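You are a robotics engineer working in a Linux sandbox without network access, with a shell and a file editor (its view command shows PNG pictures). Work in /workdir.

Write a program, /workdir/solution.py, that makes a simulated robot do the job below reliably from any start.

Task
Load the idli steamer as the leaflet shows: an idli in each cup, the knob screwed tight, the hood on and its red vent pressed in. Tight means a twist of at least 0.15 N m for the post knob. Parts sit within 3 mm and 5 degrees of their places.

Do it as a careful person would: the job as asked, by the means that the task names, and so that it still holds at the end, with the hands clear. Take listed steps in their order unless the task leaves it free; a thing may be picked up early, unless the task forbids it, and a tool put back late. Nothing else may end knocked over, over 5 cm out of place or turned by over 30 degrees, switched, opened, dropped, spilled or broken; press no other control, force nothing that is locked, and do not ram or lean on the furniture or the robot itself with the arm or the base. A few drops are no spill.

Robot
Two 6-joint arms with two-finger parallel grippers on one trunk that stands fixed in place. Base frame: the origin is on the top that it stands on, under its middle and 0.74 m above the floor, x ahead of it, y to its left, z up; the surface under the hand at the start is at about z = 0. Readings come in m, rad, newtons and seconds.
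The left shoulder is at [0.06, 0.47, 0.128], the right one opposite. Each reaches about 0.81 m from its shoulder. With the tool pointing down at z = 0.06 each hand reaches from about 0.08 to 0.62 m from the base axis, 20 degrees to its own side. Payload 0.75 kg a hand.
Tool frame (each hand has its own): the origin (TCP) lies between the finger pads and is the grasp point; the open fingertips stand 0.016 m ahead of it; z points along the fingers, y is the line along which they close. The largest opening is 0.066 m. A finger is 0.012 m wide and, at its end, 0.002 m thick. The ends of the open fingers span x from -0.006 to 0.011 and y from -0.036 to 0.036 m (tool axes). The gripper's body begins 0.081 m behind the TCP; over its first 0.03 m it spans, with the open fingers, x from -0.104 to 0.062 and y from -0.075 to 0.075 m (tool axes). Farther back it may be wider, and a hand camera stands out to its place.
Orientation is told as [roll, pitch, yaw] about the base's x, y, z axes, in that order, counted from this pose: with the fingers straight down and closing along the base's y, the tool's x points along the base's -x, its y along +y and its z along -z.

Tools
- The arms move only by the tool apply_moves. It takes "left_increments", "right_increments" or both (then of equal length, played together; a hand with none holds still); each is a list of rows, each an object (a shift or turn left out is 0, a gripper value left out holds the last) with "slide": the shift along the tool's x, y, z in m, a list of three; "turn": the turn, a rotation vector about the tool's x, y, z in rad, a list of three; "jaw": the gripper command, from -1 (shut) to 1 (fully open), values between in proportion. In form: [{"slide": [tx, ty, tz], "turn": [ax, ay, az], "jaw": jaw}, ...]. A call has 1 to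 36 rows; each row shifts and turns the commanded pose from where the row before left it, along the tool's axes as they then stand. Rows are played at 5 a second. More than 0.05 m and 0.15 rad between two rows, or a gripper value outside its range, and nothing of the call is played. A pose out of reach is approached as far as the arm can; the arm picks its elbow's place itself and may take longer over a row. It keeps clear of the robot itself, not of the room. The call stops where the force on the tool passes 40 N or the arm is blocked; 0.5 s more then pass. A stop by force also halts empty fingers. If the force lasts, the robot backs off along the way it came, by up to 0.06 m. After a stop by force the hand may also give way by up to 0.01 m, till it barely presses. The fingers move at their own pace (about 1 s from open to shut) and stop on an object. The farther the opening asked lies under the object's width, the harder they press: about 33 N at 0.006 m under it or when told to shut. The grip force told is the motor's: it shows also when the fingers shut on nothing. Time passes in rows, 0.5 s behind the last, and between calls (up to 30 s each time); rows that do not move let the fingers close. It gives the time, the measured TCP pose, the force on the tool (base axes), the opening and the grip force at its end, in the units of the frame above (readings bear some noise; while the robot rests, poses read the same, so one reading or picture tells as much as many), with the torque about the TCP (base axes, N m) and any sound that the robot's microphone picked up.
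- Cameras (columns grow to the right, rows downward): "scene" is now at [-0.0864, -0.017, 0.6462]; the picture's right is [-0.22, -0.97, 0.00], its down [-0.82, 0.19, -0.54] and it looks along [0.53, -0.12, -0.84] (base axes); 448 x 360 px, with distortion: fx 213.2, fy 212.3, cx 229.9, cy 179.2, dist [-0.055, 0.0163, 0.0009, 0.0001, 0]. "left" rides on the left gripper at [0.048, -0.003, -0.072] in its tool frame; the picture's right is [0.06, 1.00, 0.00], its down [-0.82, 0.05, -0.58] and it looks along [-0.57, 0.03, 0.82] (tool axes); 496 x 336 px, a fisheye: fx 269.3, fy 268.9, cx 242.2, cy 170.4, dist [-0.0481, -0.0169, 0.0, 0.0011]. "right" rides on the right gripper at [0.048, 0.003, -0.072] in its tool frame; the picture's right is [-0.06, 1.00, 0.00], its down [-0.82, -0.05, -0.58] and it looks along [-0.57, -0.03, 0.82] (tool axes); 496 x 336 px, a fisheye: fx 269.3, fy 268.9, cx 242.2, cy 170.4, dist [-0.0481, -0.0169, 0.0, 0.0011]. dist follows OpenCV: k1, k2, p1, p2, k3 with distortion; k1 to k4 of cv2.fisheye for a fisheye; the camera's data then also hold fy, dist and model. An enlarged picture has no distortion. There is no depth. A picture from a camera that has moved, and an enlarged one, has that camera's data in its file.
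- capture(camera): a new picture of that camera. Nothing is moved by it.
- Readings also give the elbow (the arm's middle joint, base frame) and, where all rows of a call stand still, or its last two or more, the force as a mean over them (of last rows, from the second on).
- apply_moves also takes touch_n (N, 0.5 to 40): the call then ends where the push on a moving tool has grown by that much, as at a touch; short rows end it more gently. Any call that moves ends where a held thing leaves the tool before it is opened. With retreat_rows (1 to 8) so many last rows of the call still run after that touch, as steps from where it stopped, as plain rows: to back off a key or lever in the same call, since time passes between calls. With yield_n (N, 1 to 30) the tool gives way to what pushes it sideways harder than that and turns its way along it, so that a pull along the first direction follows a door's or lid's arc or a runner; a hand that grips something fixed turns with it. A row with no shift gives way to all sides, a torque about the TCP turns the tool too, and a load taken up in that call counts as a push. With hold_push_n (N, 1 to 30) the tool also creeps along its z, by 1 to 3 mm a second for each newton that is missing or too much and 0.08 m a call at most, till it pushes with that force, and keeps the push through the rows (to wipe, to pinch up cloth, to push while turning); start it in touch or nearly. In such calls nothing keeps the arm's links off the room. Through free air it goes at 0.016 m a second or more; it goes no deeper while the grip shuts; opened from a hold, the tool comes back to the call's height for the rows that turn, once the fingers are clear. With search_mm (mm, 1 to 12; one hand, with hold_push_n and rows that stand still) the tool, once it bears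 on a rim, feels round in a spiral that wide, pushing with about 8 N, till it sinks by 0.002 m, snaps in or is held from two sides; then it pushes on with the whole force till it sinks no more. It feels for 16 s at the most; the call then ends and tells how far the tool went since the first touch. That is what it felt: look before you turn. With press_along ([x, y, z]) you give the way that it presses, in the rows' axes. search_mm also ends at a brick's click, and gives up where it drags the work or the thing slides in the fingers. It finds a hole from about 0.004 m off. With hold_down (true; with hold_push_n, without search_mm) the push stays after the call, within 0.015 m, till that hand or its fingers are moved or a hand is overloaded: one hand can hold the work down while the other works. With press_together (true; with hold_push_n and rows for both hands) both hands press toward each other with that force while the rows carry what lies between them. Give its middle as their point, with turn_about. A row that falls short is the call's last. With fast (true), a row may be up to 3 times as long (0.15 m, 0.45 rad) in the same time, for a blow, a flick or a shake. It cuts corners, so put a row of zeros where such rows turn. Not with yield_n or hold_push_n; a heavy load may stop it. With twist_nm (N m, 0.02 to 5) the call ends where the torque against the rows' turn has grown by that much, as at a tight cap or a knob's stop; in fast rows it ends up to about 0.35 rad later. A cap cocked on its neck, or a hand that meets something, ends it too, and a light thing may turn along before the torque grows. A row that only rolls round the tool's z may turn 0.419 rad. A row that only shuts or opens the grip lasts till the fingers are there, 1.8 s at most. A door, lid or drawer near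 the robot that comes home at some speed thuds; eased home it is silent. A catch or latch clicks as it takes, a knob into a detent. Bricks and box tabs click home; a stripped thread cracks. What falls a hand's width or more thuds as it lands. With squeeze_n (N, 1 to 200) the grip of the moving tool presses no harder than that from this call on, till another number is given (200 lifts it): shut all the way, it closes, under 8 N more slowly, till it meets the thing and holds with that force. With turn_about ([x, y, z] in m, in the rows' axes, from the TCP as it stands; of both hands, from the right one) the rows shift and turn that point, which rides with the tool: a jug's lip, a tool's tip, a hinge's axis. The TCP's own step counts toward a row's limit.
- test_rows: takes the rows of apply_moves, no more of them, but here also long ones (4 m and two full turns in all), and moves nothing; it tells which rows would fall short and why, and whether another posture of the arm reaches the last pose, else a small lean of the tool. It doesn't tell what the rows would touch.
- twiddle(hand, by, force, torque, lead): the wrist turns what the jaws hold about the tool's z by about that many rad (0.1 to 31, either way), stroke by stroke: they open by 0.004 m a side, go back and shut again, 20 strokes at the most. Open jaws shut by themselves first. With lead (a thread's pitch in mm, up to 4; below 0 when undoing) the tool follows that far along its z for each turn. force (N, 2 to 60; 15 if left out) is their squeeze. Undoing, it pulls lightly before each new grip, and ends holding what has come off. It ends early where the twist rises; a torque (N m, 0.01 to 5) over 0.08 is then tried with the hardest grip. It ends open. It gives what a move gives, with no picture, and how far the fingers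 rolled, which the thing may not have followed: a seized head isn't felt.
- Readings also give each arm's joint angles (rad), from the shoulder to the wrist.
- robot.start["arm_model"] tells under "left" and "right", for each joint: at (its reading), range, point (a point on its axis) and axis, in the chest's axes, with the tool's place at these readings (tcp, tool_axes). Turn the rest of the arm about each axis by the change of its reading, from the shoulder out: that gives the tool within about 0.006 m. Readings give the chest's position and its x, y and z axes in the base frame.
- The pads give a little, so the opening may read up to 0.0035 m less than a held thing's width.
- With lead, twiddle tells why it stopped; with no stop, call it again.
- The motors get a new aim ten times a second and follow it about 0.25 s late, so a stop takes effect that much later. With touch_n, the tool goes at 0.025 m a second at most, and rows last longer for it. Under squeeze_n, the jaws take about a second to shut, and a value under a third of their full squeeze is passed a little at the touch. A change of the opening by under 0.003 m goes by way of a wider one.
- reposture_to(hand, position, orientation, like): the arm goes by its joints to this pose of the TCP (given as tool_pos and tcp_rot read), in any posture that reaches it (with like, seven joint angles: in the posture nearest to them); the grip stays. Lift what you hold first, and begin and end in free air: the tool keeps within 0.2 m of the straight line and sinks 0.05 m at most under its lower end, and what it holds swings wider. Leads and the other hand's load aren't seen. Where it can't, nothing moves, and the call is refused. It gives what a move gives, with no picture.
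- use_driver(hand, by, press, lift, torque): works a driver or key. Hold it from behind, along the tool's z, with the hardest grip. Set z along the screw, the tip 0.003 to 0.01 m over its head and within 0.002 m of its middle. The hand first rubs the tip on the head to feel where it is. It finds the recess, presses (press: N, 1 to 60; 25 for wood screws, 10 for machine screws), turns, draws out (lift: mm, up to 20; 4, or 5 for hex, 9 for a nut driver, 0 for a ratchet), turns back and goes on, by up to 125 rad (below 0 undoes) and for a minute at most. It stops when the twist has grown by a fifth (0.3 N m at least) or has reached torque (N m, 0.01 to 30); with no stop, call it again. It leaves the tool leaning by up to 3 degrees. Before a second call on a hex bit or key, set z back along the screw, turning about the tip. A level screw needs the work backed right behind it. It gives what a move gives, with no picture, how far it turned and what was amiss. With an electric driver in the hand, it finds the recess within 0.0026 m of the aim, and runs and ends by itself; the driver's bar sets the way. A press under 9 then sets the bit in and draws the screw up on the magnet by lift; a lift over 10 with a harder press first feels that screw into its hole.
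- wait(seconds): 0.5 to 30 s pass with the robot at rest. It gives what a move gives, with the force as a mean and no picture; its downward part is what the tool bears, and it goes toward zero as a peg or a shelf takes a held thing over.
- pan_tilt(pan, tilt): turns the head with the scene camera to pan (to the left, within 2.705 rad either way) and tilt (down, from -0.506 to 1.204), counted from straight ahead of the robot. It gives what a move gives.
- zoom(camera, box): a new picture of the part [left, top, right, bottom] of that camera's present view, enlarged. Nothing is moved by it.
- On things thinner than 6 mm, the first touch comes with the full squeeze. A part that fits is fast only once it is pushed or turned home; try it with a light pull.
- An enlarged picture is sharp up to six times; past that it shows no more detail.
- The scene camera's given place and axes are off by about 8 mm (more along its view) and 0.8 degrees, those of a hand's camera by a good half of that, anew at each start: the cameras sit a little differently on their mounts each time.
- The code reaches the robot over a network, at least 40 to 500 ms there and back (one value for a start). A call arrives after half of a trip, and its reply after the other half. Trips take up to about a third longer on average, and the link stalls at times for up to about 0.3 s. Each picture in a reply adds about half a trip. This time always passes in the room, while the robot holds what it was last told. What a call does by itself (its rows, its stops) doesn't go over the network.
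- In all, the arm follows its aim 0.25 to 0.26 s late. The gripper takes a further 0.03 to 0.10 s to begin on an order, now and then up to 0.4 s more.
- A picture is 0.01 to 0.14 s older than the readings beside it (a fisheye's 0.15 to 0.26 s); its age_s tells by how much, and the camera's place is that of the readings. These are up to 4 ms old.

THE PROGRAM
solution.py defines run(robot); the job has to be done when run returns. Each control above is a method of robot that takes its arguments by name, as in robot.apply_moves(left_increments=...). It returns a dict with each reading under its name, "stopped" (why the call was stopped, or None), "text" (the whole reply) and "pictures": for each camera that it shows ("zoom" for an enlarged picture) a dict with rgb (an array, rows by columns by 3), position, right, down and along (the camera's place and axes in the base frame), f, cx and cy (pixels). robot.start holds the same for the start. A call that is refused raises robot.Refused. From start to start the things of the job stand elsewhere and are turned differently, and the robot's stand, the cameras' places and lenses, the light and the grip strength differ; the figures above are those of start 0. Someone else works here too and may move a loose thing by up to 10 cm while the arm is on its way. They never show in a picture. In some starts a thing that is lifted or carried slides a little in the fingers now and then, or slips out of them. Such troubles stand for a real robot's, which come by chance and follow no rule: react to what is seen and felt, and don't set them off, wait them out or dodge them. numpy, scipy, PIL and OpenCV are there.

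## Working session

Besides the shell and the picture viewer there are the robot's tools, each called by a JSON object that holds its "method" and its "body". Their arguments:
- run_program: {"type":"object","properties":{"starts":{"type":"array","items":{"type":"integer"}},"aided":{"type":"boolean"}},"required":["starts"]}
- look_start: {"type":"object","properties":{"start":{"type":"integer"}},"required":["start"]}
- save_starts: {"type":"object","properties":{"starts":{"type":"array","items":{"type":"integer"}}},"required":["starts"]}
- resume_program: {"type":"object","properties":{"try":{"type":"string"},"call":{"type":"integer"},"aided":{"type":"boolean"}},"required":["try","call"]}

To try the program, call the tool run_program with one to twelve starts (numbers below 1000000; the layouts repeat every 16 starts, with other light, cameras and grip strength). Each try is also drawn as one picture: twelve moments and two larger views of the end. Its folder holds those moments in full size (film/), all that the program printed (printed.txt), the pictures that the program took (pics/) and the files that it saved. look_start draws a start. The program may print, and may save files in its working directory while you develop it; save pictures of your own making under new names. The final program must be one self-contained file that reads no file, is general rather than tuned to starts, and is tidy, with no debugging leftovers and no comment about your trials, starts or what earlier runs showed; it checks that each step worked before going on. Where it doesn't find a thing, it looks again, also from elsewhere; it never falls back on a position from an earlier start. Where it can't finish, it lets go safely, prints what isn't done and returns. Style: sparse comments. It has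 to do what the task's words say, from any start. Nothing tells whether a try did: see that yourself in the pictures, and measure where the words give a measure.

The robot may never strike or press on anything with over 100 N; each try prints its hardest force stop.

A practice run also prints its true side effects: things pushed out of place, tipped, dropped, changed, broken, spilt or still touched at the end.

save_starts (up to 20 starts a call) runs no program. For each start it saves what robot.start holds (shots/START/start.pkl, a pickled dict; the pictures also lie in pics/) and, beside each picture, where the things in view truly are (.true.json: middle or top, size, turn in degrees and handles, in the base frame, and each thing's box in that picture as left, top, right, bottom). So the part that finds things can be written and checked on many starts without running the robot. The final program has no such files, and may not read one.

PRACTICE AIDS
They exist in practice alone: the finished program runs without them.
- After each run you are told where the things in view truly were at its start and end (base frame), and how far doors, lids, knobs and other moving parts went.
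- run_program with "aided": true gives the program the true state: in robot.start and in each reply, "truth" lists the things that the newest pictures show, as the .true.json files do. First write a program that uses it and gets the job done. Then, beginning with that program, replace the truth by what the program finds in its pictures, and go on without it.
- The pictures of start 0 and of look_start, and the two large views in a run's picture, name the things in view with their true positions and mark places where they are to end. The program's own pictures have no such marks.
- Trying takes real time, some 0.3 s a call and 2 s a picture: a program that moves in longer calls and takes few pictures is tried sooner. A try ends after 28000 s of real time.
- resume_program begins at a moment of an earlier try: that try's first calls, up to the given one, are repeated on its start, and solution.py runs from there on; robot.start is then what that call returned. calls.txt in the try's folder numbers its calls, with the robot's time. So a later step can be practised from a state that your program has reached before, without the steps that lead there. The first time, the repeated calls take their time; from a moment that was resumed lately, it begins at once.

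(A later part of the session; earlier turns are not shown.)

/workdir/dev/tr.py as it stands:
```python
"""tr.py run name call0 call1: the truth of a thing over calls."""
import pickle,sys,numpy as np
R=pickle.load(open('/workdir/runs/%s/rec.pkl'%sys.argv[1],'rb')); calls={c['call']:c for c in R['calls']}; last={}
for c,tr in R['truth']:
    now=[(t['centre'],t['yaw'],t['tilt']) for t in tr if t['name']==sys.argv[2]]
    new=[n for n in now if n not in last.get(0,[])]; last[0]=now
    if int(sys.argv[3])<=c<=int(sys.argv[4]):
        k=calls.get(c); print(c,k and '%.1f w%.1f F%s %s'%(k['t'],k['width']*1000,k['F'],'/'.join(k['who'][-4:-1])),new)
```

```bash
cd /workdir && python3 dev/tr.py 022_start116 "steamer hood" 500 615 | awk '$NF!="[]"' | cut -c1-130 | head -8; for s in 116 131 135; do grep -B3 "slid too far" runs/022_start$s/dbg.txt | grep -v "f[0-9]*_look" | cut -c1-150; done; dev/lg 022 138 " 17[01]\.[0-9]" 22 150
```

```text
545 1095.8 w29.5 F[-0.2, -2.4, -2.9] slide/follow/play [([0.509, 0.05, 0.105], -90.0, 1)]
546 None [([0.509, 0.05, 0.106], -90.0, 0)]
547 1100.6 w0.0 F[-3.5, -5.2, -4.9] go/follow/play [([0.479, 0.025, 0.088], -80.0, 0)]
572 1135.1 w29.1 F[2.5, 2.4, 4.0] take/grasp/jaws [([0.479, 0.025, 0.088], -81.0, 0)]
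573 1136.9 w29.1 F[-1.9, -2.5, -4.5] slide/follow/play [([0.479, 0.025, 0.111], -81.0, 0)]
575 1142.9 w29.1 F[2.6, 4.4, 1.8] go/follow/play [([0.362, -0.115, 0.279], -79.0, 1)]
578 1148.6 w29.1 F[-0.1, 0.4, 1.6] slide/follow/play [([0.364, -0.117, 0.141], -80.0, 1)]
579 1149.9 w29.1 F[0.1, -0.9, -1.2] aim/settle/play [([0.364, -0.117, 0.14], -79.0, 0)]
 434.6   look_at_load slid 4.6 middle in tool [0.6 0.  6.8] rot [-13.4   0. ] F [-4.  -3.2 -0.9] w 51.6
 434.6   !! TROUBLE the idli has slid too far in the fingers
 396.3   look_at_load slid 4.6 middle in tool [-1.2  0.3  5.5] rot [ 7.1 -0. ] F [2.8 3.7 0.6] w 51.3
 396.3   !! TROUBLE the idli has slid too far in the fingers
 333.8   look_at_load slid 8.2 middle in tool [0.9 0.1 2.7] rot [-5.3  0.2] F [3.  2.7 0. ] w 51.3
 333.8   !! TROUBLE the idli has slid too far in the fingers
 171.4    go right at [ 497.1 -513.    74.2] yaw -6 tilt 15 off [-1.3  1.2  2.5]
 171.4    f026_sight white share 1.00/1.00 n 88 at [ 510.4 -514.8    1.4] moved [-1.2  0.6  1.4] lean 0.3 turned 0.0
 185.8    !! TROUBLE the fingers did not get round the idli
 185.8  snapshot 98
 185.8  > recover
 187.9   > survey
 191.4    go right at [ 300. -470.  300.] yaw -0 tilt -0 off [  0.3   0.  -10.3]
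 191.4      detect dish 1 of 1 [(array([ 378.2, -159.4]), np.float64(0.96))]
 191.4  snapshot 107
 191.4  > fill_cup
 191.4   > take right idli[ 517. -293.    0.]  
 200.1    go right at [ 502.  -297.9   74.2] yaw 20 tilt 15 off [ 1.9  0.3 -3.9]
 200.1    f027_sight white share 1.00/1.00 n 88 at [ 515.6 -293.     1.2] moved [-0.9  0.1  1.2] lean 0.1 turned 0.0
 209.3    look_at_load slid 0.5 middle in tool [-0.3  0.1 12.1] rot [-15.    0.3] F [ 0.7  0.  -3.6] w 52.0
 220.9   go right at [ 404.7 -115.5   83.9] yaw -165 tilt 15 off [ 3.  -1.2  5.5]
 220.9   look_at_load slid 0.1 middle in tool [-0.3  0.1 12.2] rot [-14.9   0.2] F [0.2 0.8 2.4] w 52.0
 220.9   f030_sight orange share 1.00/1.00 n 79 at [ 377.3 -158.7   20.8] moved [0.4 0.  0.6] lean 0.3 turned -0.5
 230.5    look_at_load slid 0.0 middle in tool [-0.3  0.  12.2] rot [-14.9   0.2] F [-2.1 -2.7 -0.9] w 52.0
 230.5   aim off [ 0.3 -0.2  0.3] [-0.2  0.2  0. ] F [-2.1 -2.7 -0.9] w 52.0
 234.1   f032_sight orange share 0.98/0.98 n 145 at [ 376.6 -159.8   20.7] moved [-0.6 -1.1 -0.1] lean 2.6 turned 0.2
 234.1   f033_sight white share 0.98/0.98 n 87 at [ 397.6 -122.6   20.4] moved [-0.8  0.1 -1. ] lean 1.8 turned -0.0
 234.1  snapshot 132awk: warning: escape sequence `\.' treated as plain `.'
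```

```bash
cd /workdir && wc -l src/*.py && cat build.sh && cat src/p1_geom.py src/p2_shapes.py
```

```text
  128 src/dbg.py
  131 src/p1_geom.py
  141 src/p2_shapes.py
  205 src/p3_vision.py
  169 src/p4_arm.py
  138 src/p5_plan.py
  365 src/p6_job.py
  234 src/p7_work.py
  362 src/p8_steps.py
 1873 total
#!/bin/bash
# ./build.sh final | ./build.sh [dev/extra.py]
cd /workdir
if [ "$1" = final ]; then cat src/p[1-9]*.py > solution.py; else cat src/p[1-9]*.py src/dbg.py $1 > solution.py; fi
python3 -m py_compile solution.py && wc solution.py
"""Loads the idli steamer: moulds and idlis tier by tier, then the knob, the hood and its vent."""
import itertools

import cv2
import numpy as np
from scipy.optimize import least_squares
from scipy.spatial.transform import Rotation

MM = 1e-3
rad = np.radians
EYE = np.eye(4)
DOWN = np.diag([-1., 1, -1, 1])


# ---------------------------------------------------------------- geometry

def shift(x=0., y=0., z=0.):
    p = np.stack(np.broadcast_arrays(x, y, z), -1)
    T = np.tile(EYE, p.shape[:-1] + (1, 1))
    T[..., :3, 3] = p
    return T


def turn(axis, angle):
    T = np.tile(EYE, np.shape(angle) + (1, 1))
    i, j = {'x': (1, 2), 'y': (2, 0), 'z': (0, 1)}[axis]
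    T[..., i, i] = T[..., j, j] = np.cos(angle)
    T[..., j, i] = np.sin(angle)
    T[..., i, j] = -np.sin(angle)
    return T


def step(d):
    T = shift(*d[:3])
    T[:3, :3] = cv2.Rodrigues(np.array(d[3:6], float))[0]
    return T


def gap(T):
    return np.concatenate([T[..., :3, 3], Rotation.from_matrix(T[..., :3, :3]).as_rotvec()], -1)


def put(T, X):
    return np.asarray(X) @ np.swapaxes(T[..., :3, :3], -1, -2) + (T[..., None, :3, 3] if T.ndim > 2 else T[:3, 3])


inv = np.linalg.inv


def norm(v):
    return np.linalg.norm(v, axis=-1)


def unit(v):
    return v / (norm(v)[..., None] + 1e-12)


def wrap(a, period=2 * np.pi):
    return (a + period / 2) % period - period / 2


def ramp(x, a, b):
    return np.clip((x - a) / (b - a), 0, 1)


def circle(n):
    a = np.arange(n) * 2 * np.pi / n
    return np.c_[np.cos(a), np.sin(a), 0 * a]


def heading(T):
    return np.arctan2(T[..., 1, 0] - T[..., 0, 1], T[..., 0, 0] + T[..., 1, 1])


def lean(T):
    return np.arccos(np.clip(T[..., 2, 2], -1, 1))


def upright(T):
    return shift(*T[:3, 3]) @ turn('z', heading(T))


def hand(yaw, tilt):
    """Fingers down, then tipped forward by tilt toward the direction yaw."""
    return turn('z', yaw) @ turn('y', -tilt) @ DOWN


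def between(A, B, u):
    d = gap(inv(A) @ B)
    return np.array([A @ step(d * t) for t in u])


# -------------------------------------------------------------- kinematics

SHOULDER = {'left': np.array([.06, .47, .128]), 'right': np.array([.06, -.47, .128])}
UPPER, CRANK, FORE, WRIST = .3, .05955, .3, .1997
LOW = np.array([-3.05, -1.81, .035, -3.05, 0, -3.05])
HIGH = np.array([3.05, 1.22, 3.1, 3.05, 2.19, 3.05])
FLANGE = shift(WRIST) @ turn('y', np.pi / 2)


def elbow(q):
    return turn('z', q[..., 0]) @ turn('y', q[..., 1]) @ shift(CRANK, 0, UPPER) @ turn('y', q[..., 2] - np.pi / 2)


def forward(q):
    """Tool pose seen from the shoulder."""
    return elbow(q) @ shift(FORE) @ turn('x', q[..., 3]) @ turn('y', q[..., 4]) @ turn('x', q[..., 5]) @ FLANGE


def inverse(T):
    """Joint angles for a tool pose seen from the shoulder; NaN where it is out of reach."""
    W = T @ inv(FLANGE)
    x, y, z = np.moveaxis(W[..., :3, 3], -1, 0)
    r, a = np.hypot(x, y), np.hypot(CRANK, UPPER)
    d = np.hypot(r, z)
    with np.errstate(invalid='ignore'):
        rise = np.arctan2(z, r) + np.arccos((a * a + d * d - FORE ** 2) / (2 * a * d))
    swing, lift = np.arctan2(y, x), np.arctan2(UPPER, CRANK) - rise
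    pitch = -np.arctan2(z - a * np.sin(rise), r - a * np.cos(rise))
    M = turn('y', -pitch) @ turn('z', -swing) @ W
    return np.stack([swing, lift, pitch - lift + np.pi / 2, np.arctan2(M[..., 1, 0], -M[..., 2, 0]),
                     np.arccos(np.clip(M[..., 0, 0], -1, 1)), np.arctan2(M[..., 0, 1], M[..., 0, 2])], -1)


def strain(q):
    """Cost of a posture; infinite at a limit, at full stretch or with a straight wrist."""
    room = np.minimum(q - LOW, HIGH - q) - [.05, .05, .5, .1, .22, .1]
    cost = (ramp(room, .3, 0) ** 2).sum(-1) + .03 * (q[..., 3] ** 2 + q[..., 5] ** 2)
    return np.where((room > 0).all(-1), cost, np.inf)


# ------------------------------------------------------- shapes of the parts

class Shape:
    """Sharp edges, conical faces and solid tests of a part; sizes are given in mm."""

    def __init__(self, colour, glossy=False):
        self.colour, self.glossy = colour, glossy
        self.edges, self.cones, self.solids = np.zeros((0, 4, 3)), [], []

    def add(self, X, tangent, normal1, normal2):
        self.edges = np.concatenate([self.edges, np.stack(np.broadcast_arrays(X * MM, tangent, normal1, normal2), 1)])

    def line(self, a, b, normal1, normal2, n):
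        a, b, normal1, normal2 = np.array([a, b, normal1, normal2], float)
        self.add(a + np.linspace(.1, .9, n)[:, None] * (b - a), unit(b - a), unit(normal1), unit(normal2))

    def lathe(self, profile, edges, cones=(), at=(0, 0, 0), keep=None, solid=True):
        P, at = np.array(profile, float), np.array(at, float)
        N = unit(np.roll(P, -1, 0) - P)[:, ::-1] * [1, -1]
        for i in edges:
            e = circle(int(np.clip(P[i, 0] * 3, 48, 144)))
            X = at + e * P[i, 0] + [0, 0, P[i, 1]]
            k = keep(X) if keep else slice(None)
            self.add(X[k], np.cross([0, 0, 1], e[k]), *[e[k] * n[0] + [0, 0, n[1]] for n in (N[i - 1], N[i])])
        self.cones += [(P[i] * MM, P[i + 1] * MM, N[i]) for i in cones]
        if solid:
            grid = np.zeros((P.max(0)[::-1] * 4 + 4).astype(int), np.uint8)
            cv2.fillPoly(grid, [np.round(P * 4 + [0, 1]).astype(np.int32)], 1)
            self.solids.append(lambda X: grid[np.clip(X[..., 2] * 4 + 1.5, 0, len(grid) - 1).astype(int), np.minimum(
                np.hypot(X[..., 0], X[..., 1]) * 4 + .5, grid.shape[1] - 1).astype(int)] > 0)
        return self

    def hides(self, X, eye):
        depth = np.r_[np.arange(2.5, 12, 1.2), np.arange(12, 170, 2.)]
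        Y = X[:, None] / MM + unit(eye - X)[:, None] * depth[:, None]
        hit = np.zeros(Y.shape[:2], bool)
        for solid in self.solids:
            hit |= solid(Y)
        return (hit & (depth * MM < norm(eye - X)[:, None])).any(1)

    def outline(self, eye):
        """Edge points seen from eye: place, tangent, outward direction and whether on the silhouette."""
        X, tangent, normal1, normal2 = self.edges.transpose(1, 0, 2)
        facing = np.array([(n * unit(eye - X)).sum(1) for n in (normal1, normal2)])
        k = facing.max(0) > .03
        found = [(X[k], tangent[k], unit(normal1 + normal2)[k], facing.min(0)[k] < .03)]
        for a, b, n in self.cones:
            cos = (a[0] - n[1] * (eye[2] - a[1]) / n[0]) / (np.hypot(*eye[:2]) + 1e-9)
            count = int(np.clip(norm(b - a) / 1.2e-3, 3, 16))
            for side in (-1, 1) if abs(cos) < 1 else ():
                B = turn('z', np.arctan2(eye[1], eye[0]) + side * np.arccos(cos))[:3, [0, 2]].T
                found.append(((a + np.linspace(.12, .88, count)[:, None] * (b - a)) @ B, np.tile(unit(b - a) @ B, (count, 1)),
                              np.tile(n @ B, (count, 1)), np.ones(count, bool)))
        X, tangent, out, rim = map(np.concatenate, zip(*found))
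        k = ~self.hides(X + out * 6e-4, eye)
        return X[k], tangent[k], out[k], rim[k]


COLLAR, HUB, STUD_TOP, LEDGE = 19.8, 42, 156.6, 21.5
CUPS = -42.9 * circle(3)
CUP_FLOOR, CUP_RIM = 2.6, 10.4


def dish_shape(post):
    s = Shape('green').lathe([(0, 0), (82.8, 0), (88.8, 30), (86, 30), (85, 21), (80.2, 21), (79.1, 5.2), (13, 5.2),
                              (13, 19.1), (0, 19.1)], [1, 2, 5, 6, 7, 8], [7])
    s.lathe([(0, 144.5), (4.05, 144.5), (4.05, STUD_TOP - 1.2), (3.05, STUD_TOP), (0, STUD_TOP)], [2, 3], [1, 2])
    corners = np.vstack([put(turn('z', k * 2 * np.pi / 3), [[7.75, -1.41, 0], [7.75, 1.41, 0]]) for k in range(3)])
    foot, neck, top = corners + [0, 0, COLLAR], corners + [0, 0, 133], corners * .56 + [0, 0, 144.5]
    side, taper = (unit(np.cross(np.roll(a, -1, 0) - a, b - a)) for a, b in ((foot, neck), (neck, top)))
    for k in range(6 if post else 0):
        s.line(foot[k], neck[k], side[k - 1], side[k], 24)
        s.line(neck[k], top[k], taper[k - 1], taper[k], 6)
        if k % 2:
            s.line(neck[k], neck[(k + 1) % 6], side[k], taper[k], 6)
    s.solids.append(lambda X: (X[..., 2] > 0) & (X[..., 2] < 144.5) & (
        X @ side.T < (side * corners).sum(1) * np.interp(X[..., 2:], [133, 144.5], [1, .56])).all(-1))
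    return s


def mould_shape():
    s, hub, plate, cup, floor, z = Shape('orange'), 14.36, 63.9, 30.85, 14.8, CUP_RIM

    def from_cup(X):
        return np.min([np.hypot(X[..., 0] - c[0], X[..., 1] - c[1]) for c in CUPS], 0)

    s.lathe([(0, 0), (hub, 0), (hub, z), (hub, HUB), (0, HUB)], [3], [2])
    s.lathe([(plate, z - 2), (plate, z), (hub, z), (hub, HUB)], [1, 2], keep=lambda X: from_cup(X) > cup + 1, solid=False)
    bowl = [(0, 0), (floor, 0), (cup, z - 1.5), (cup, z), (cup - 1, z), (floor, CUP_FLOOR), (0, CUP_FLOOR)]
    for c in CUPS:
        s.lathe(bowl, [3], at=c, keep=lambda X: norm(X[:, :2]) > plate + 1, solid=False)
        s.lathe(bowl, [5], at=c, solid=False)
    hole = 11 * circle(3)
    for k in range(3):
        s.line(hole[k - 1] + [0, 0, HUB], hole[k] + [0, 0, HUB], [0, 0, 1], -hole[k - 1] - hole[k], 14)
    s.solids.append(lambda X: ((norm(X[..., :2]) < plate) | (from_cup(X) < cup))
                    & (np.abs(X[..., 2] + 1.5 - np.interp(from_cup(X), [floor, cup], [CUP_FLOOR, z])) < 1.4))
    return s


def fingers_shape(width):
    s, eye = Shape('dark'), np.array([48, 0, -72])
    a, b, c = np.array([[8, .08, 16], [-2, .1, 16.13], [8, 1.51, 16]]) + [0, width / MM / 2, 0]
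    for p, q, out, n in ((a, b, [0, -1, 0], 12), (b, b + [-8.3, 2.5, -24], [0, -1, 0], 14),
                         (c, c + [5.2, 9.6, -24], [1, 0, 0], 14), (a, c, [1, 0, 1], 3)):
        for mirror in np.array([[1, 1, 1], [1, -1, 1]]):
            view = unit(eye - p * mirror)
            across = unit(np.cross(view, (q - p) * mirror))
            across *= np.sign(across @ (out * mirror))
            s.line(p * mirror, q * mirror, across + view, across - view, n)
    return s


class Kind:
    """rings (radius, height) outline the part for a search and columns (x, y, radius, top) for clearance.

    It is gripped where it is width wide, at that height, depth ahead of the TCP.
    """

    def __init__(self, name, shape, rings, blur, columns, width=0, height=0, depth=0):
        self.name, self.shape = name, shape
        self.rings, self.blur, self.columns = np.array(rings) * MM, blur * MM, np.array(columns) * MM
        self.width, self.depth, self.middle = width * MM, depth * MM, np.array([0, 0, height * MM])
        self.hull = np.vstack([circle(24) * r + [0, 0, z] for r, z in self.rings])


DISH = Kind('dish', dish_shape(post=False), [(82.8, 0), (89, 30)], 5, [(0, 0, 89, 27), (0, 0, 7.5, 140), (0, 0, 4.2, STUD_TOP)], height=30)
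MOULD = Kind('mould', mould_shape(), [(68, 10)], 8, [(0, 0, 64, 7), (0, 0, 14.4, HUB)] + [(x, y, 31, 7) for x, y, _ in CUPS], 28.7, 31, 6)
CAKE = Kind('idli', Shape('white').lathe([(0, 0), (12, 0), (25.9, 8.6), (26.5, 14.8), (25.2, 16.9), (12, 21.4), (0, 22.4)], [2, 3, 4], [2]),
            [(25.9, 8.6), (14, 21.5), (25.2, 16.9), (26.5, 14.8)], 2.5, [(0, 0, 26.5, 15), (0, 0, 18, 22)], 53, 14.3, 12)
KNOB = Kind('knob', Shape('green', glossy=True).lathe([(0, 0), (14, 0), (14, 19.5), (11.5, 22), (0, 22)], [1, 2, 3], [1, 2]),
            [(14, 0), (14, 19.5), (11.5, 22)], 2.5, [(0, 0, 14, 22)], 28, 12, 10)
VENT = Kind('vent', Shape('red', glossy=True).lathe([(0, 0), (4.75, 0), (5.75, 1.5), (5.75, 9.7), (12.95, 9.7), (12.95, 21.7),
                                                     (10.95, 23.7), (0, 23.7)], [1, 4, 5, 6], [2, 4, 5]),
            [(13, 9.7), (13, 21.7), (11, 23.7)], 2.5, [(0, 0, 13, 24)], 26, 17, 12)
HOOD = Kind('hood', Shape('green', glossy=True).lathe([(6, 158.3), (14.95, 158.3), (14.95, 176), (7.3, 176), (6, 174.7)], [1, 2, 3, 4], [1]),
            [(15, 159), (15, 176)], 2.5, [(0, 0, 84, 137), (0, 0, 73, 149), (0, 0, 62, 157), (0, 0, 15, 176)], 30, 169.5, 9)
POST = dish_shape(post=True)
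GLASS = Shape('clear').lathe([(0, 0), (84.5, 0), (82, 135), (61, 158), (0, 158)], [1, 2, 3], [1, 2])
```

```bash
cd /workdir && cat src/p8_steps.py
```

```text
# ------------------------------------------------------------------ the job

ROLL_LIMIT = 2.7
KNOB_SEAT, VENT_SEAT, HOOD_TOP = (COLLAR + 3 * HUB) * MM, .1663, .176
TIGHT = .3
TRIES = 7


class Job(Hands):

    def __init__(self, robot):
        super().__init__(robot)
        self.checked = 0

    def seated(self, kind):
        return [t for t in self.all(kind) if t.home]

    def lacking(self, kind):
        return COUNT[kind] - sum(not t.missing for t in self.all(kind))

    def locate(self, kind):
        """Seeks things that are not accounted for: from the head, then with the hand where the head cannot see."""
        if self.lacking(kind):
            self.survey()
        if self.lacking(kind) and kind is CAKE and self.tiers:
            self.search_mould()
        tall = [t.place * [1, 1, 0] for t in self.all(DISH) + self.all(HOOD, aboard=False)]
        lost = [t.place * [1, 1, 0] for t in self.all(kind) if t.missing]
        for point in lost + [p + .15 * unit(p) for p in tall] + list(grid([.3, -.17, 0], (.12, .3), (.24, .3))):
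            if self.lacking(kind) and any(self.view(self.right, point, *way, .26) for way in ((0, -10), (40, 5), (-40, 5), (0, 30))):
                cam = self.right.picture()
                self.mask(cam)
                self.match(kind, cam, [fit for fit in self.detect(cam, kind, point, .16, min(COUNT[kind], 5)) if fit.good])

    def search_mould(self):
        """An idli that was lost on the way may have fallen on the top mould."""
        cam, mould = self.inspect(), self.tiers[-1]
        taken = np.array([mould.place] + [t.place for t in self.all(CAKE, aboard=True) if t.place[2] > mould.place[2] - .003])
        for idli in [t for t in self.all(CAKE) if t.missing][:1]:
            for _, place in seek(cam, CAKE, mould.place + [0, 0, .007], .07, 2, lambda X: norm((X[:, None] - taken)[..., :2]).min(1) > .03):
                fit = Fit([cam], CAKE.shape, shift(*place), narrowing(cam, place, .006), (.008, .008, .004, .1, .1, .001),
                          self.screens(mould), shift(*CAKE.middle))
                if idli.missing and fit.good and abs(fit.T[2, 3] - place[2]) < .012:
                    idli.T, idli.aboard, idli.missing = fit.T, True, False

    def find(self, kind):
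        """The things of a kind that are still to be put; one that lies badly on the steamer comes first."""
        self.locate(kind)
        found = [t for t in self.all(kind) if not t.home and not t.missing]
        if not found:
            raise Trouble('no %s was found' % kind.name)
        return [t for t in found if t.aboard] or found

    def inspect(self):
        """Measures from above where the steamer stands; returns the picture."""
        arm, dish = self.right, self.one(DISH)
        top = (self.tiers or [dish])[-1]
        for yaw, tilt in ((0, -5), (-40, 5), (30, 15)):
            if self.view(arm, top.place + [0, 0, .02], yaw, tilt, max(.2, .26 - top.place[2])):
                cam = arm.picture(np.vstack([dish.hull(.01), top.hull(.015)]))
                if self.look(arm, top, .025, cam):
                    self.look(arm, dish, .003, cam)
                    return cam
        raise Trouble('the steamer is not where it was')

    def thread(self, arm, seat, top, depth, slack):
        """Lowers the load by depth into or over what it meets at the height top above seat."""
        for offset in SPIRAL:
            there = shift(*offset) @ seat
            self.aim(arm, up(top + .0025, there), slack)
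            if self.lower(arm, up(top - depth, there), speed=.02) < depth / 2:
                return there
            self.lower(arm, up(top + .006, there))
            self.look_at_load(arm)
        raise Trouble('the %s does not go on' % arm.load.kind.name)

    def full_stack(self):
        """Stand-ins for the steamer when it is loaded."""
        top = up((COLLAR + 2 * HUB) * MM, self.one(DISH).T)
        return [Thing(MOULD, top)] + [Thing(CAKE, top @ shift(*(cup + [0, 0, CUP_FLOOR]) * MM)) for cup in CUPS]

    def make_room(self):
        """The knob and the vent are moved now if the loaded steamer would be in the way of taking them."""
        gone, extra = self.all(MOULD, aboard=False) + self.all(CAKE, aboard=False), self.full_stack()
        for kind, tilts in ((KNOB, np.zeros(1)), (VENT, np.arange(0, 31, 10))):
            self.locate(kind)
            for thing in self.all(kind, aboard=False):
                if not thing.missing and self.pick_cost(self.right, thing, tilts, gone, extra).min() > 4:
                    self.relay(thing, tilts, gone, extra)
            gone, extra = gone + self.all(KNOB) + self.all(HOOD), extra + [Thing(HOOD, up(LEDGE * MM, self.one(DISH).T))]

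    def stack_mould(self):
        arm, dish, tilts = self.right, self.one(DISH), np.arange(35, 56, 5)
        if self.tiers:
            self.survey()
        else:
            self.inspect()
            self.find_post()
        self.make_room()
        height = (COLLAR + HUB * len(self.tiers)) * MM
        top = STUD_TOP * MM - height
        mould = min(self.find(MOULD), key=lambda t: norm(t.place - SHOULDER['right']))
        later = self.put_cost(arm, mould, up(height, dish.T), tilts, top + .015)
        if norm(mould.place - SHOULDER['right']) > .735 or not (self.pick_cost(arm, mould, tilts) + later).min() < later.min() + 3:
            self.relay(mould, tilts)
        self.inspect()
        self.take(arm, mould, tilts, later)
        seat = up(height, dish.T)
        seat = seat @ self.bring(arm, seat, top + .015, THIRDS)
        self.check_steamer()
        seat = self.thread(arm, seat, top, .012, (.0006, .001, .012))
        if self.lower(arm, up(-.002, seat)) > .005 and self.lower(arm, up(-.012, seat)) > .015:
            self.lower(arm, up(top + .01, seat))
            raise Trouble('the mould does not go down the post')
        mould.T, mould.aboard, mould.home = seat, True, True
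        self.tiers.append(mould)
        self.release(arm, .06)
        self.look(arm, mould, .007)

    def cups(self):
        return [upright(self.tiers[-1].T @ shift(*(cup + [0, 0, CUP_FLOOR]) * MM)) for cup in CUPS]

    def fill_cup(self):
        arm, mould, tilts = self.right, self.tiers[-1], np.arange(-25, 26, 5)
        loose = self.find(CAKE)
        plans = {i: self.put_cost(arm, loose[0], cup, tilts, .035) for i, cup in enumerate(self.cups())
                 if all(norm(t.place - cup[:3, 3]) > .02 for t in self.seated(CAKE))}
        order = sorted(plans, key=lambda i: -min(plans[i].min(), 50) + 99 * np.isinf(plans[i].min()))
        later = plans[order[0]]
        # Those that the growing stack will hem in go first.
        costs = [(self.pick_cost(arm, t, tilts) + later).min() - min(self.pick_cost(arm, t, tilts[::2], extra=self.full_stack()).min(), 8)
                 for t in loose]
        idli = loose[np.argmin(costs)]
        if not np.isfinite(min(costs)):
            self.relay(idli, tilts[[later.argmin()]])
        self.take(arm, idli, tilts, later)

        def cup(index, off):
            return shift(*off * unit((self.cups()[index][:3, 3] - mould.place) * [1, 1, 0])) @ self.cups()[index]

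        index = next((i for i in order if np.isfinite(self.room(arm, cup(i, .006), .035)).any()), order[0])
        turned = self.bring(arm, cup(index, .006), .035)
        if not self.look(arm, mould, .007):
            self.check_steamer()
        tips = put(cup(index, 0) @ turned @ inv(arm.grip), np.vstack(finger_points(arm.width)))[:, 2].min()
        height = max(.002, mould.place[2] + CUP_RIM * MM + .002 - tips)
        arm.slide(up(height + .006, cup(index, .004)) @ turned @ inv(arm.grip))
        self.aim(arm, up(height, cup(index, .0005)) @ turned, (.0008, .001, .04))
        idli.T, idli.aboard = cup(index, 0), True
        self.release(arm, .04)
        cam = arm.picture()
        self.look(arm, mould, .004, cam)
        self.check_cup(idli, cam, .004)

    def check_cup(self, idli, cam, slack):
        T = self.sight(self.right, idli, .006, cam)
        idli.home = T is None or norm(put(T, CAKE.middle)[:2] - put(idli.T, CAKE.middle)[:2]) < slack
        if not idli.home:
            idli.T = T
            raise Trouble('an idli does not sit in its cup')
        rgb, seen = cam.read(cam.project(put(idli.T, circle(12) * .012 + CAKE.middle)))
        if T is None and (tint(rgb, 'orange') * seen).mean() > .8:
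            idli.home, idli.aboard, idli.missing = False, False, True
            raise Trouble('a cup is empty')

    def check_tier(self):
        """Looks at the full mould from above."""
        cam, mould = self.inspect(), self.tiers[-1]
        for idli in self.seated(CAKE):
            if idli.place[2] > mould.place[2] - .003:
                self.check_cup(idli, cam, .003)
        self.checked = len(self.tiers)

    def set_knob(self):
        arm, knob, tilts = self.right, self.find(KNOB)[0], np.zeros(1)
        dish = self.one(DISH)
        later = self.put_cost(arm, knob, up(STUD_TOP * MM, dish.T), tilts, .035)
        if not (self.pick_cost(arm, knob, tilts) + later).min() < 12:
            self.relay(knob, tilts)
        self.take(arm, knob, tilts, later)
        turned = self.bring(arm, up(STUD_TOP * MM, dish.T), .035)
        if not self.look(arm, self.tiers[-1], .007):
            self.check_steamer()
        seat = up(STUD_TOP * MM, dish.T) @ turned
        self.aim(arm, up(.003, seat), (.0005, .001, .012))
        self.lower(arm, up(-.004, seat), speed=.015)
        knob.aboard = True

    def stroke(self, arm):
        """Turns the knob as far as the wrist goes, bearing down so that the dish stays; False where the twist rose."""
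        while arm.q[5] < ROLL_LIMIT - .1:
            arm.press(13)
            if not arm.roll(min(ROLL_LIMIT - arm.q[5], 2.1), .06, twist_nm=.13):
                return False
        return True

    def tighten(self, arm):
        """Turns on in small steps; returns the twist that was reached."""
        arm.press(10)
        level, felt = arm.tool()[2, 3], [0, 0, 0]
        while len(felt) < 25 and np.mean(felt[-3:]) < TIGHT and arm.tool()[2, 3] > level - .003 and arm.roll(.03, .04):
            felt.append(arm.reply['right_moment'][2])
        return np.mean(felt[-3:])

    def regrip(self, arm, knob):
        if arm.load:
            arm.press(0)
            arm.load = None
            arm.jaws(.054)
        else:
            cost = self.pick_cost(arm, knob, np.zeros(1))[0]
            above = up(.05, upright(knob.T) @ grasps(KNOB, np.zeros(1))[0, cost.argmin()])
            self.go(arm, above)
            arm.jaws(.054)
            if self.look(arm, knob, .012):
                arm.slide(shift(*put(knob.T, KNOB.middle) - put(above, [0, 0, KNOB.depth])) @ above)
        arm.roll(-ROLL_LIMIT - arm.q[5], .4)
        T = self.sight(arm, knob, .005)
        if T is None:
            knob.aboard, knob.missing = False, True
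            raise Trouble('the knob is not to be seen on the post')
        dish = self.one(DISH)
        self.move_steamer(dish, shift(*(T - dish.T)[:2, 3]) @ dish.T)
        knob.T = upright(T)
        goal = shift(*put(T, KNOB.middle)) @ turn('z', heading(arm.tool() @ DOWN)) @ DOWN @ shift(-.001, 0, -KNOB.depth - .001)
        arm.settle(goal, [0, 0, KNOB.depth], (.001, .0015, .025))
        arm.jaws(0, squeeze_n=SQUEEZE[KNOB])
        arm.load, arm.grip = knob, inv(arm.tool()) @ knob.T
        self.check_grip(arm)

    def screw_knob(self):
        arm, knob, dish = self.right, self.one(KNOB), self.one(DISH)
        snug, felt = not arm.load, 0
        for _ in range(14):
            if snug or arm.q[5] > ROLL_LIMIT - .1:
                self.regrip(arm, knob)
            height = knob.place[2] - dish.place[2]
            if snug:
                felt = self.tighten(arm)
            snug = felt > TIGHT / 2 if snug else not self.stroke(arm)
            self.check_grip(arm)
            if felt >= TIGHT:
                break
        arm.press(0)
        self.release(arm, .04)
        knob.T = up(height, dish.T)
        if felt < TIGHT or height > KNOB_SEAT + .004:
            raise Trouble('the knob does not come tight on the mould')
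        knob.T, knob.home = up(KNOB_SEAT, dish.T), True

    def put_hood(self):
        arm, dish, tilts, rise = self.right, self.one(DISH), np.arange(40, 61, 5), .175
        self.survey()
        self.make_room()
        hood = self.find(HOOD)[0]
        later = self.put_cost(arm, hood, up(LEDGE * MM, dish.T), tilts, rise)
        if not hood.aboard:
            if not (self.pick_cost(arm, hood, tilts) + later).min() < later.min() + 8:
                self.relay(hood, tilts)
            self.inspect()
        self.take(arm, hood, tilts, later)
        seat = up(LEDGE * MM, dish.T)
        seat = seat @ self.bring(arm, seat, rise)
        self.check_steamer()
        self.aim(arm, up(.03, seat), (.001, .002, .01))
        seat = self.thread(arm, seat, .009, .01, (.0006, .001, .01))
        hood.aboard = True
        self.release(arm, .06)
        self.look(arm, hood, .007)
        off = put(hood.T, HOOD.middle) - put(seat, HOOD.middle)
        if norm(off[:2]) > .004 or off[2] > .003:
            raise Trouble('the hood does not sit in the dish')
        hood.T, hood.home = shift(*off) @ seat, True

    def press_vent(self):
        arm, vent, hood, tilts = self.right, self.find(VENT)[0], self.one(HOOD), np.arange(0, 31, 10)
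        later = self.put_cost(arm, vent, up(HOOD_TOP, hood.T), tilts, .03)
        if not (self.pick_cost(arm, vent, tilts) + later).min() < 12:
            self.relay(vent, tilts)
        self.take(arm, vent, tilts, later)
        turned = self.bring(arm, up(HOOD_TOP, hood.T), .03)
        if not self.look(arm, hood, .007):
            self.check_steamer()
        arm.heard = []
        self.thread(arm, up(VENT_SEAT, hood.T) @ turned, HOOD_TOP - VENT_SEAT, .0075, (.0005, .001, .015))
        vent.aboard = True
        self.release(arm, .04)
        if not self.look(arm, vent, .005) or norm(vent.place - put(hood.T, [0, 0, VENT_SEAT])) > .006:
            raise Trouble('the vent is not in the hood')
        self.push(arm, put(vent.T, [0, 0, VENT.rings[-1, 1]]))
        if arm.heard[-1:] != ['snap']:
            raise Trouble('the vent did not snap in')
        vent.home = True

    def push(self, arm, point):
        """Presses down on the point with the shut fingertips till something snaps."""
        tips = np.array([[-.002, 0, .016], [.008, 0, .016]])
        T = arm.tool()
        corners = put(T, tips)
        T = shift(*point - [*corners.mean(0)[:2], corners[:, 2].min()]) @ T
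        arm.jaws(0, squeeze_n=SQUEEZE[CAKE])
        arm.slide(up(.012, T))
        arm.slide(up(.001, T), speed=.03, free=False)
        for force in (10, 16, 22, 28):
            if 'snap' not in arm.heard:
                arm.press(force)
        arm.press(0)
        arm.slide(up(.04, arm.tool()))

    def put_aside(self, arm):
        """Frees the hand: the load is left on the steamer if it is there, else set down on the table."""
        self.check_grip(arm)
        if arm.load.aboard:
            arm.press(0)
            return self.release(arm, .04)
        for spot in self.spots(arm.load)[:150:3]:
            if self.room(arm, spot, .03).min() < 4:
                return self.set_down(arm, spot)
        raise Trouble('there is no free place for the ' + arm.load.kind.name)

    def recover(self):
        for arm in self.arms:
            if arm.load:
                self.put_aside(arm)
            arm.jaws(OPEN)
        if self.calibrated:
            self.survey()

    def remaining(self):
        """The steps that are still to be done, in their order."""
        tiers, idlis, knob = len(self.tiers), len(self.seated(CAKE)), self.one(KNOB)
        steps = [] if self.calibrated else [self.calibrate]
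        for tier in range(1, 4):
            steps += [self.stack_mould] * (tiers < tier) + [self.fill_cup] * min(3, 3 * tier - idlis)
            steps += [self.check_tier] * (self.checked < tier)
        steps += [self.set_knob] * (not (knob and knob.aboard))
        return steps + [s for s, kind in ((self.screw_knob, KNOB), (self.put_hood, HOOD), (self.press_vent, VENT)) if not self.seated(kind)]

    def attempt(self, action):
        try:
            action()
        except (Trouble, self.robot.Refused, ValueError, ArithmeticError, LookupError) as trouble:
            print('%s: %s' % (action.__name__.replace('_', ' '), trouble))
            return False
        return True


def run(robot):
    job = Job(robot)
    fewest, failures = np.inf, 0
    while job.remaining() and failures < TRIES:
        if len(job.remaining()) < fewest:
            fewest, failures = len(job.remaining()), 0
        if not job.attempt(job.remaining()[0]):
            failures += 1
            any(job.attempt(job.recover) for _ in range(4))
    for arm in job.arms:
        job.attempt(lambda: job.park(arm))
    if job.remaining():
        print('Not done:', ', '.join(action.__name__.replace('_', ' ') for action in job.remaining()))
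```

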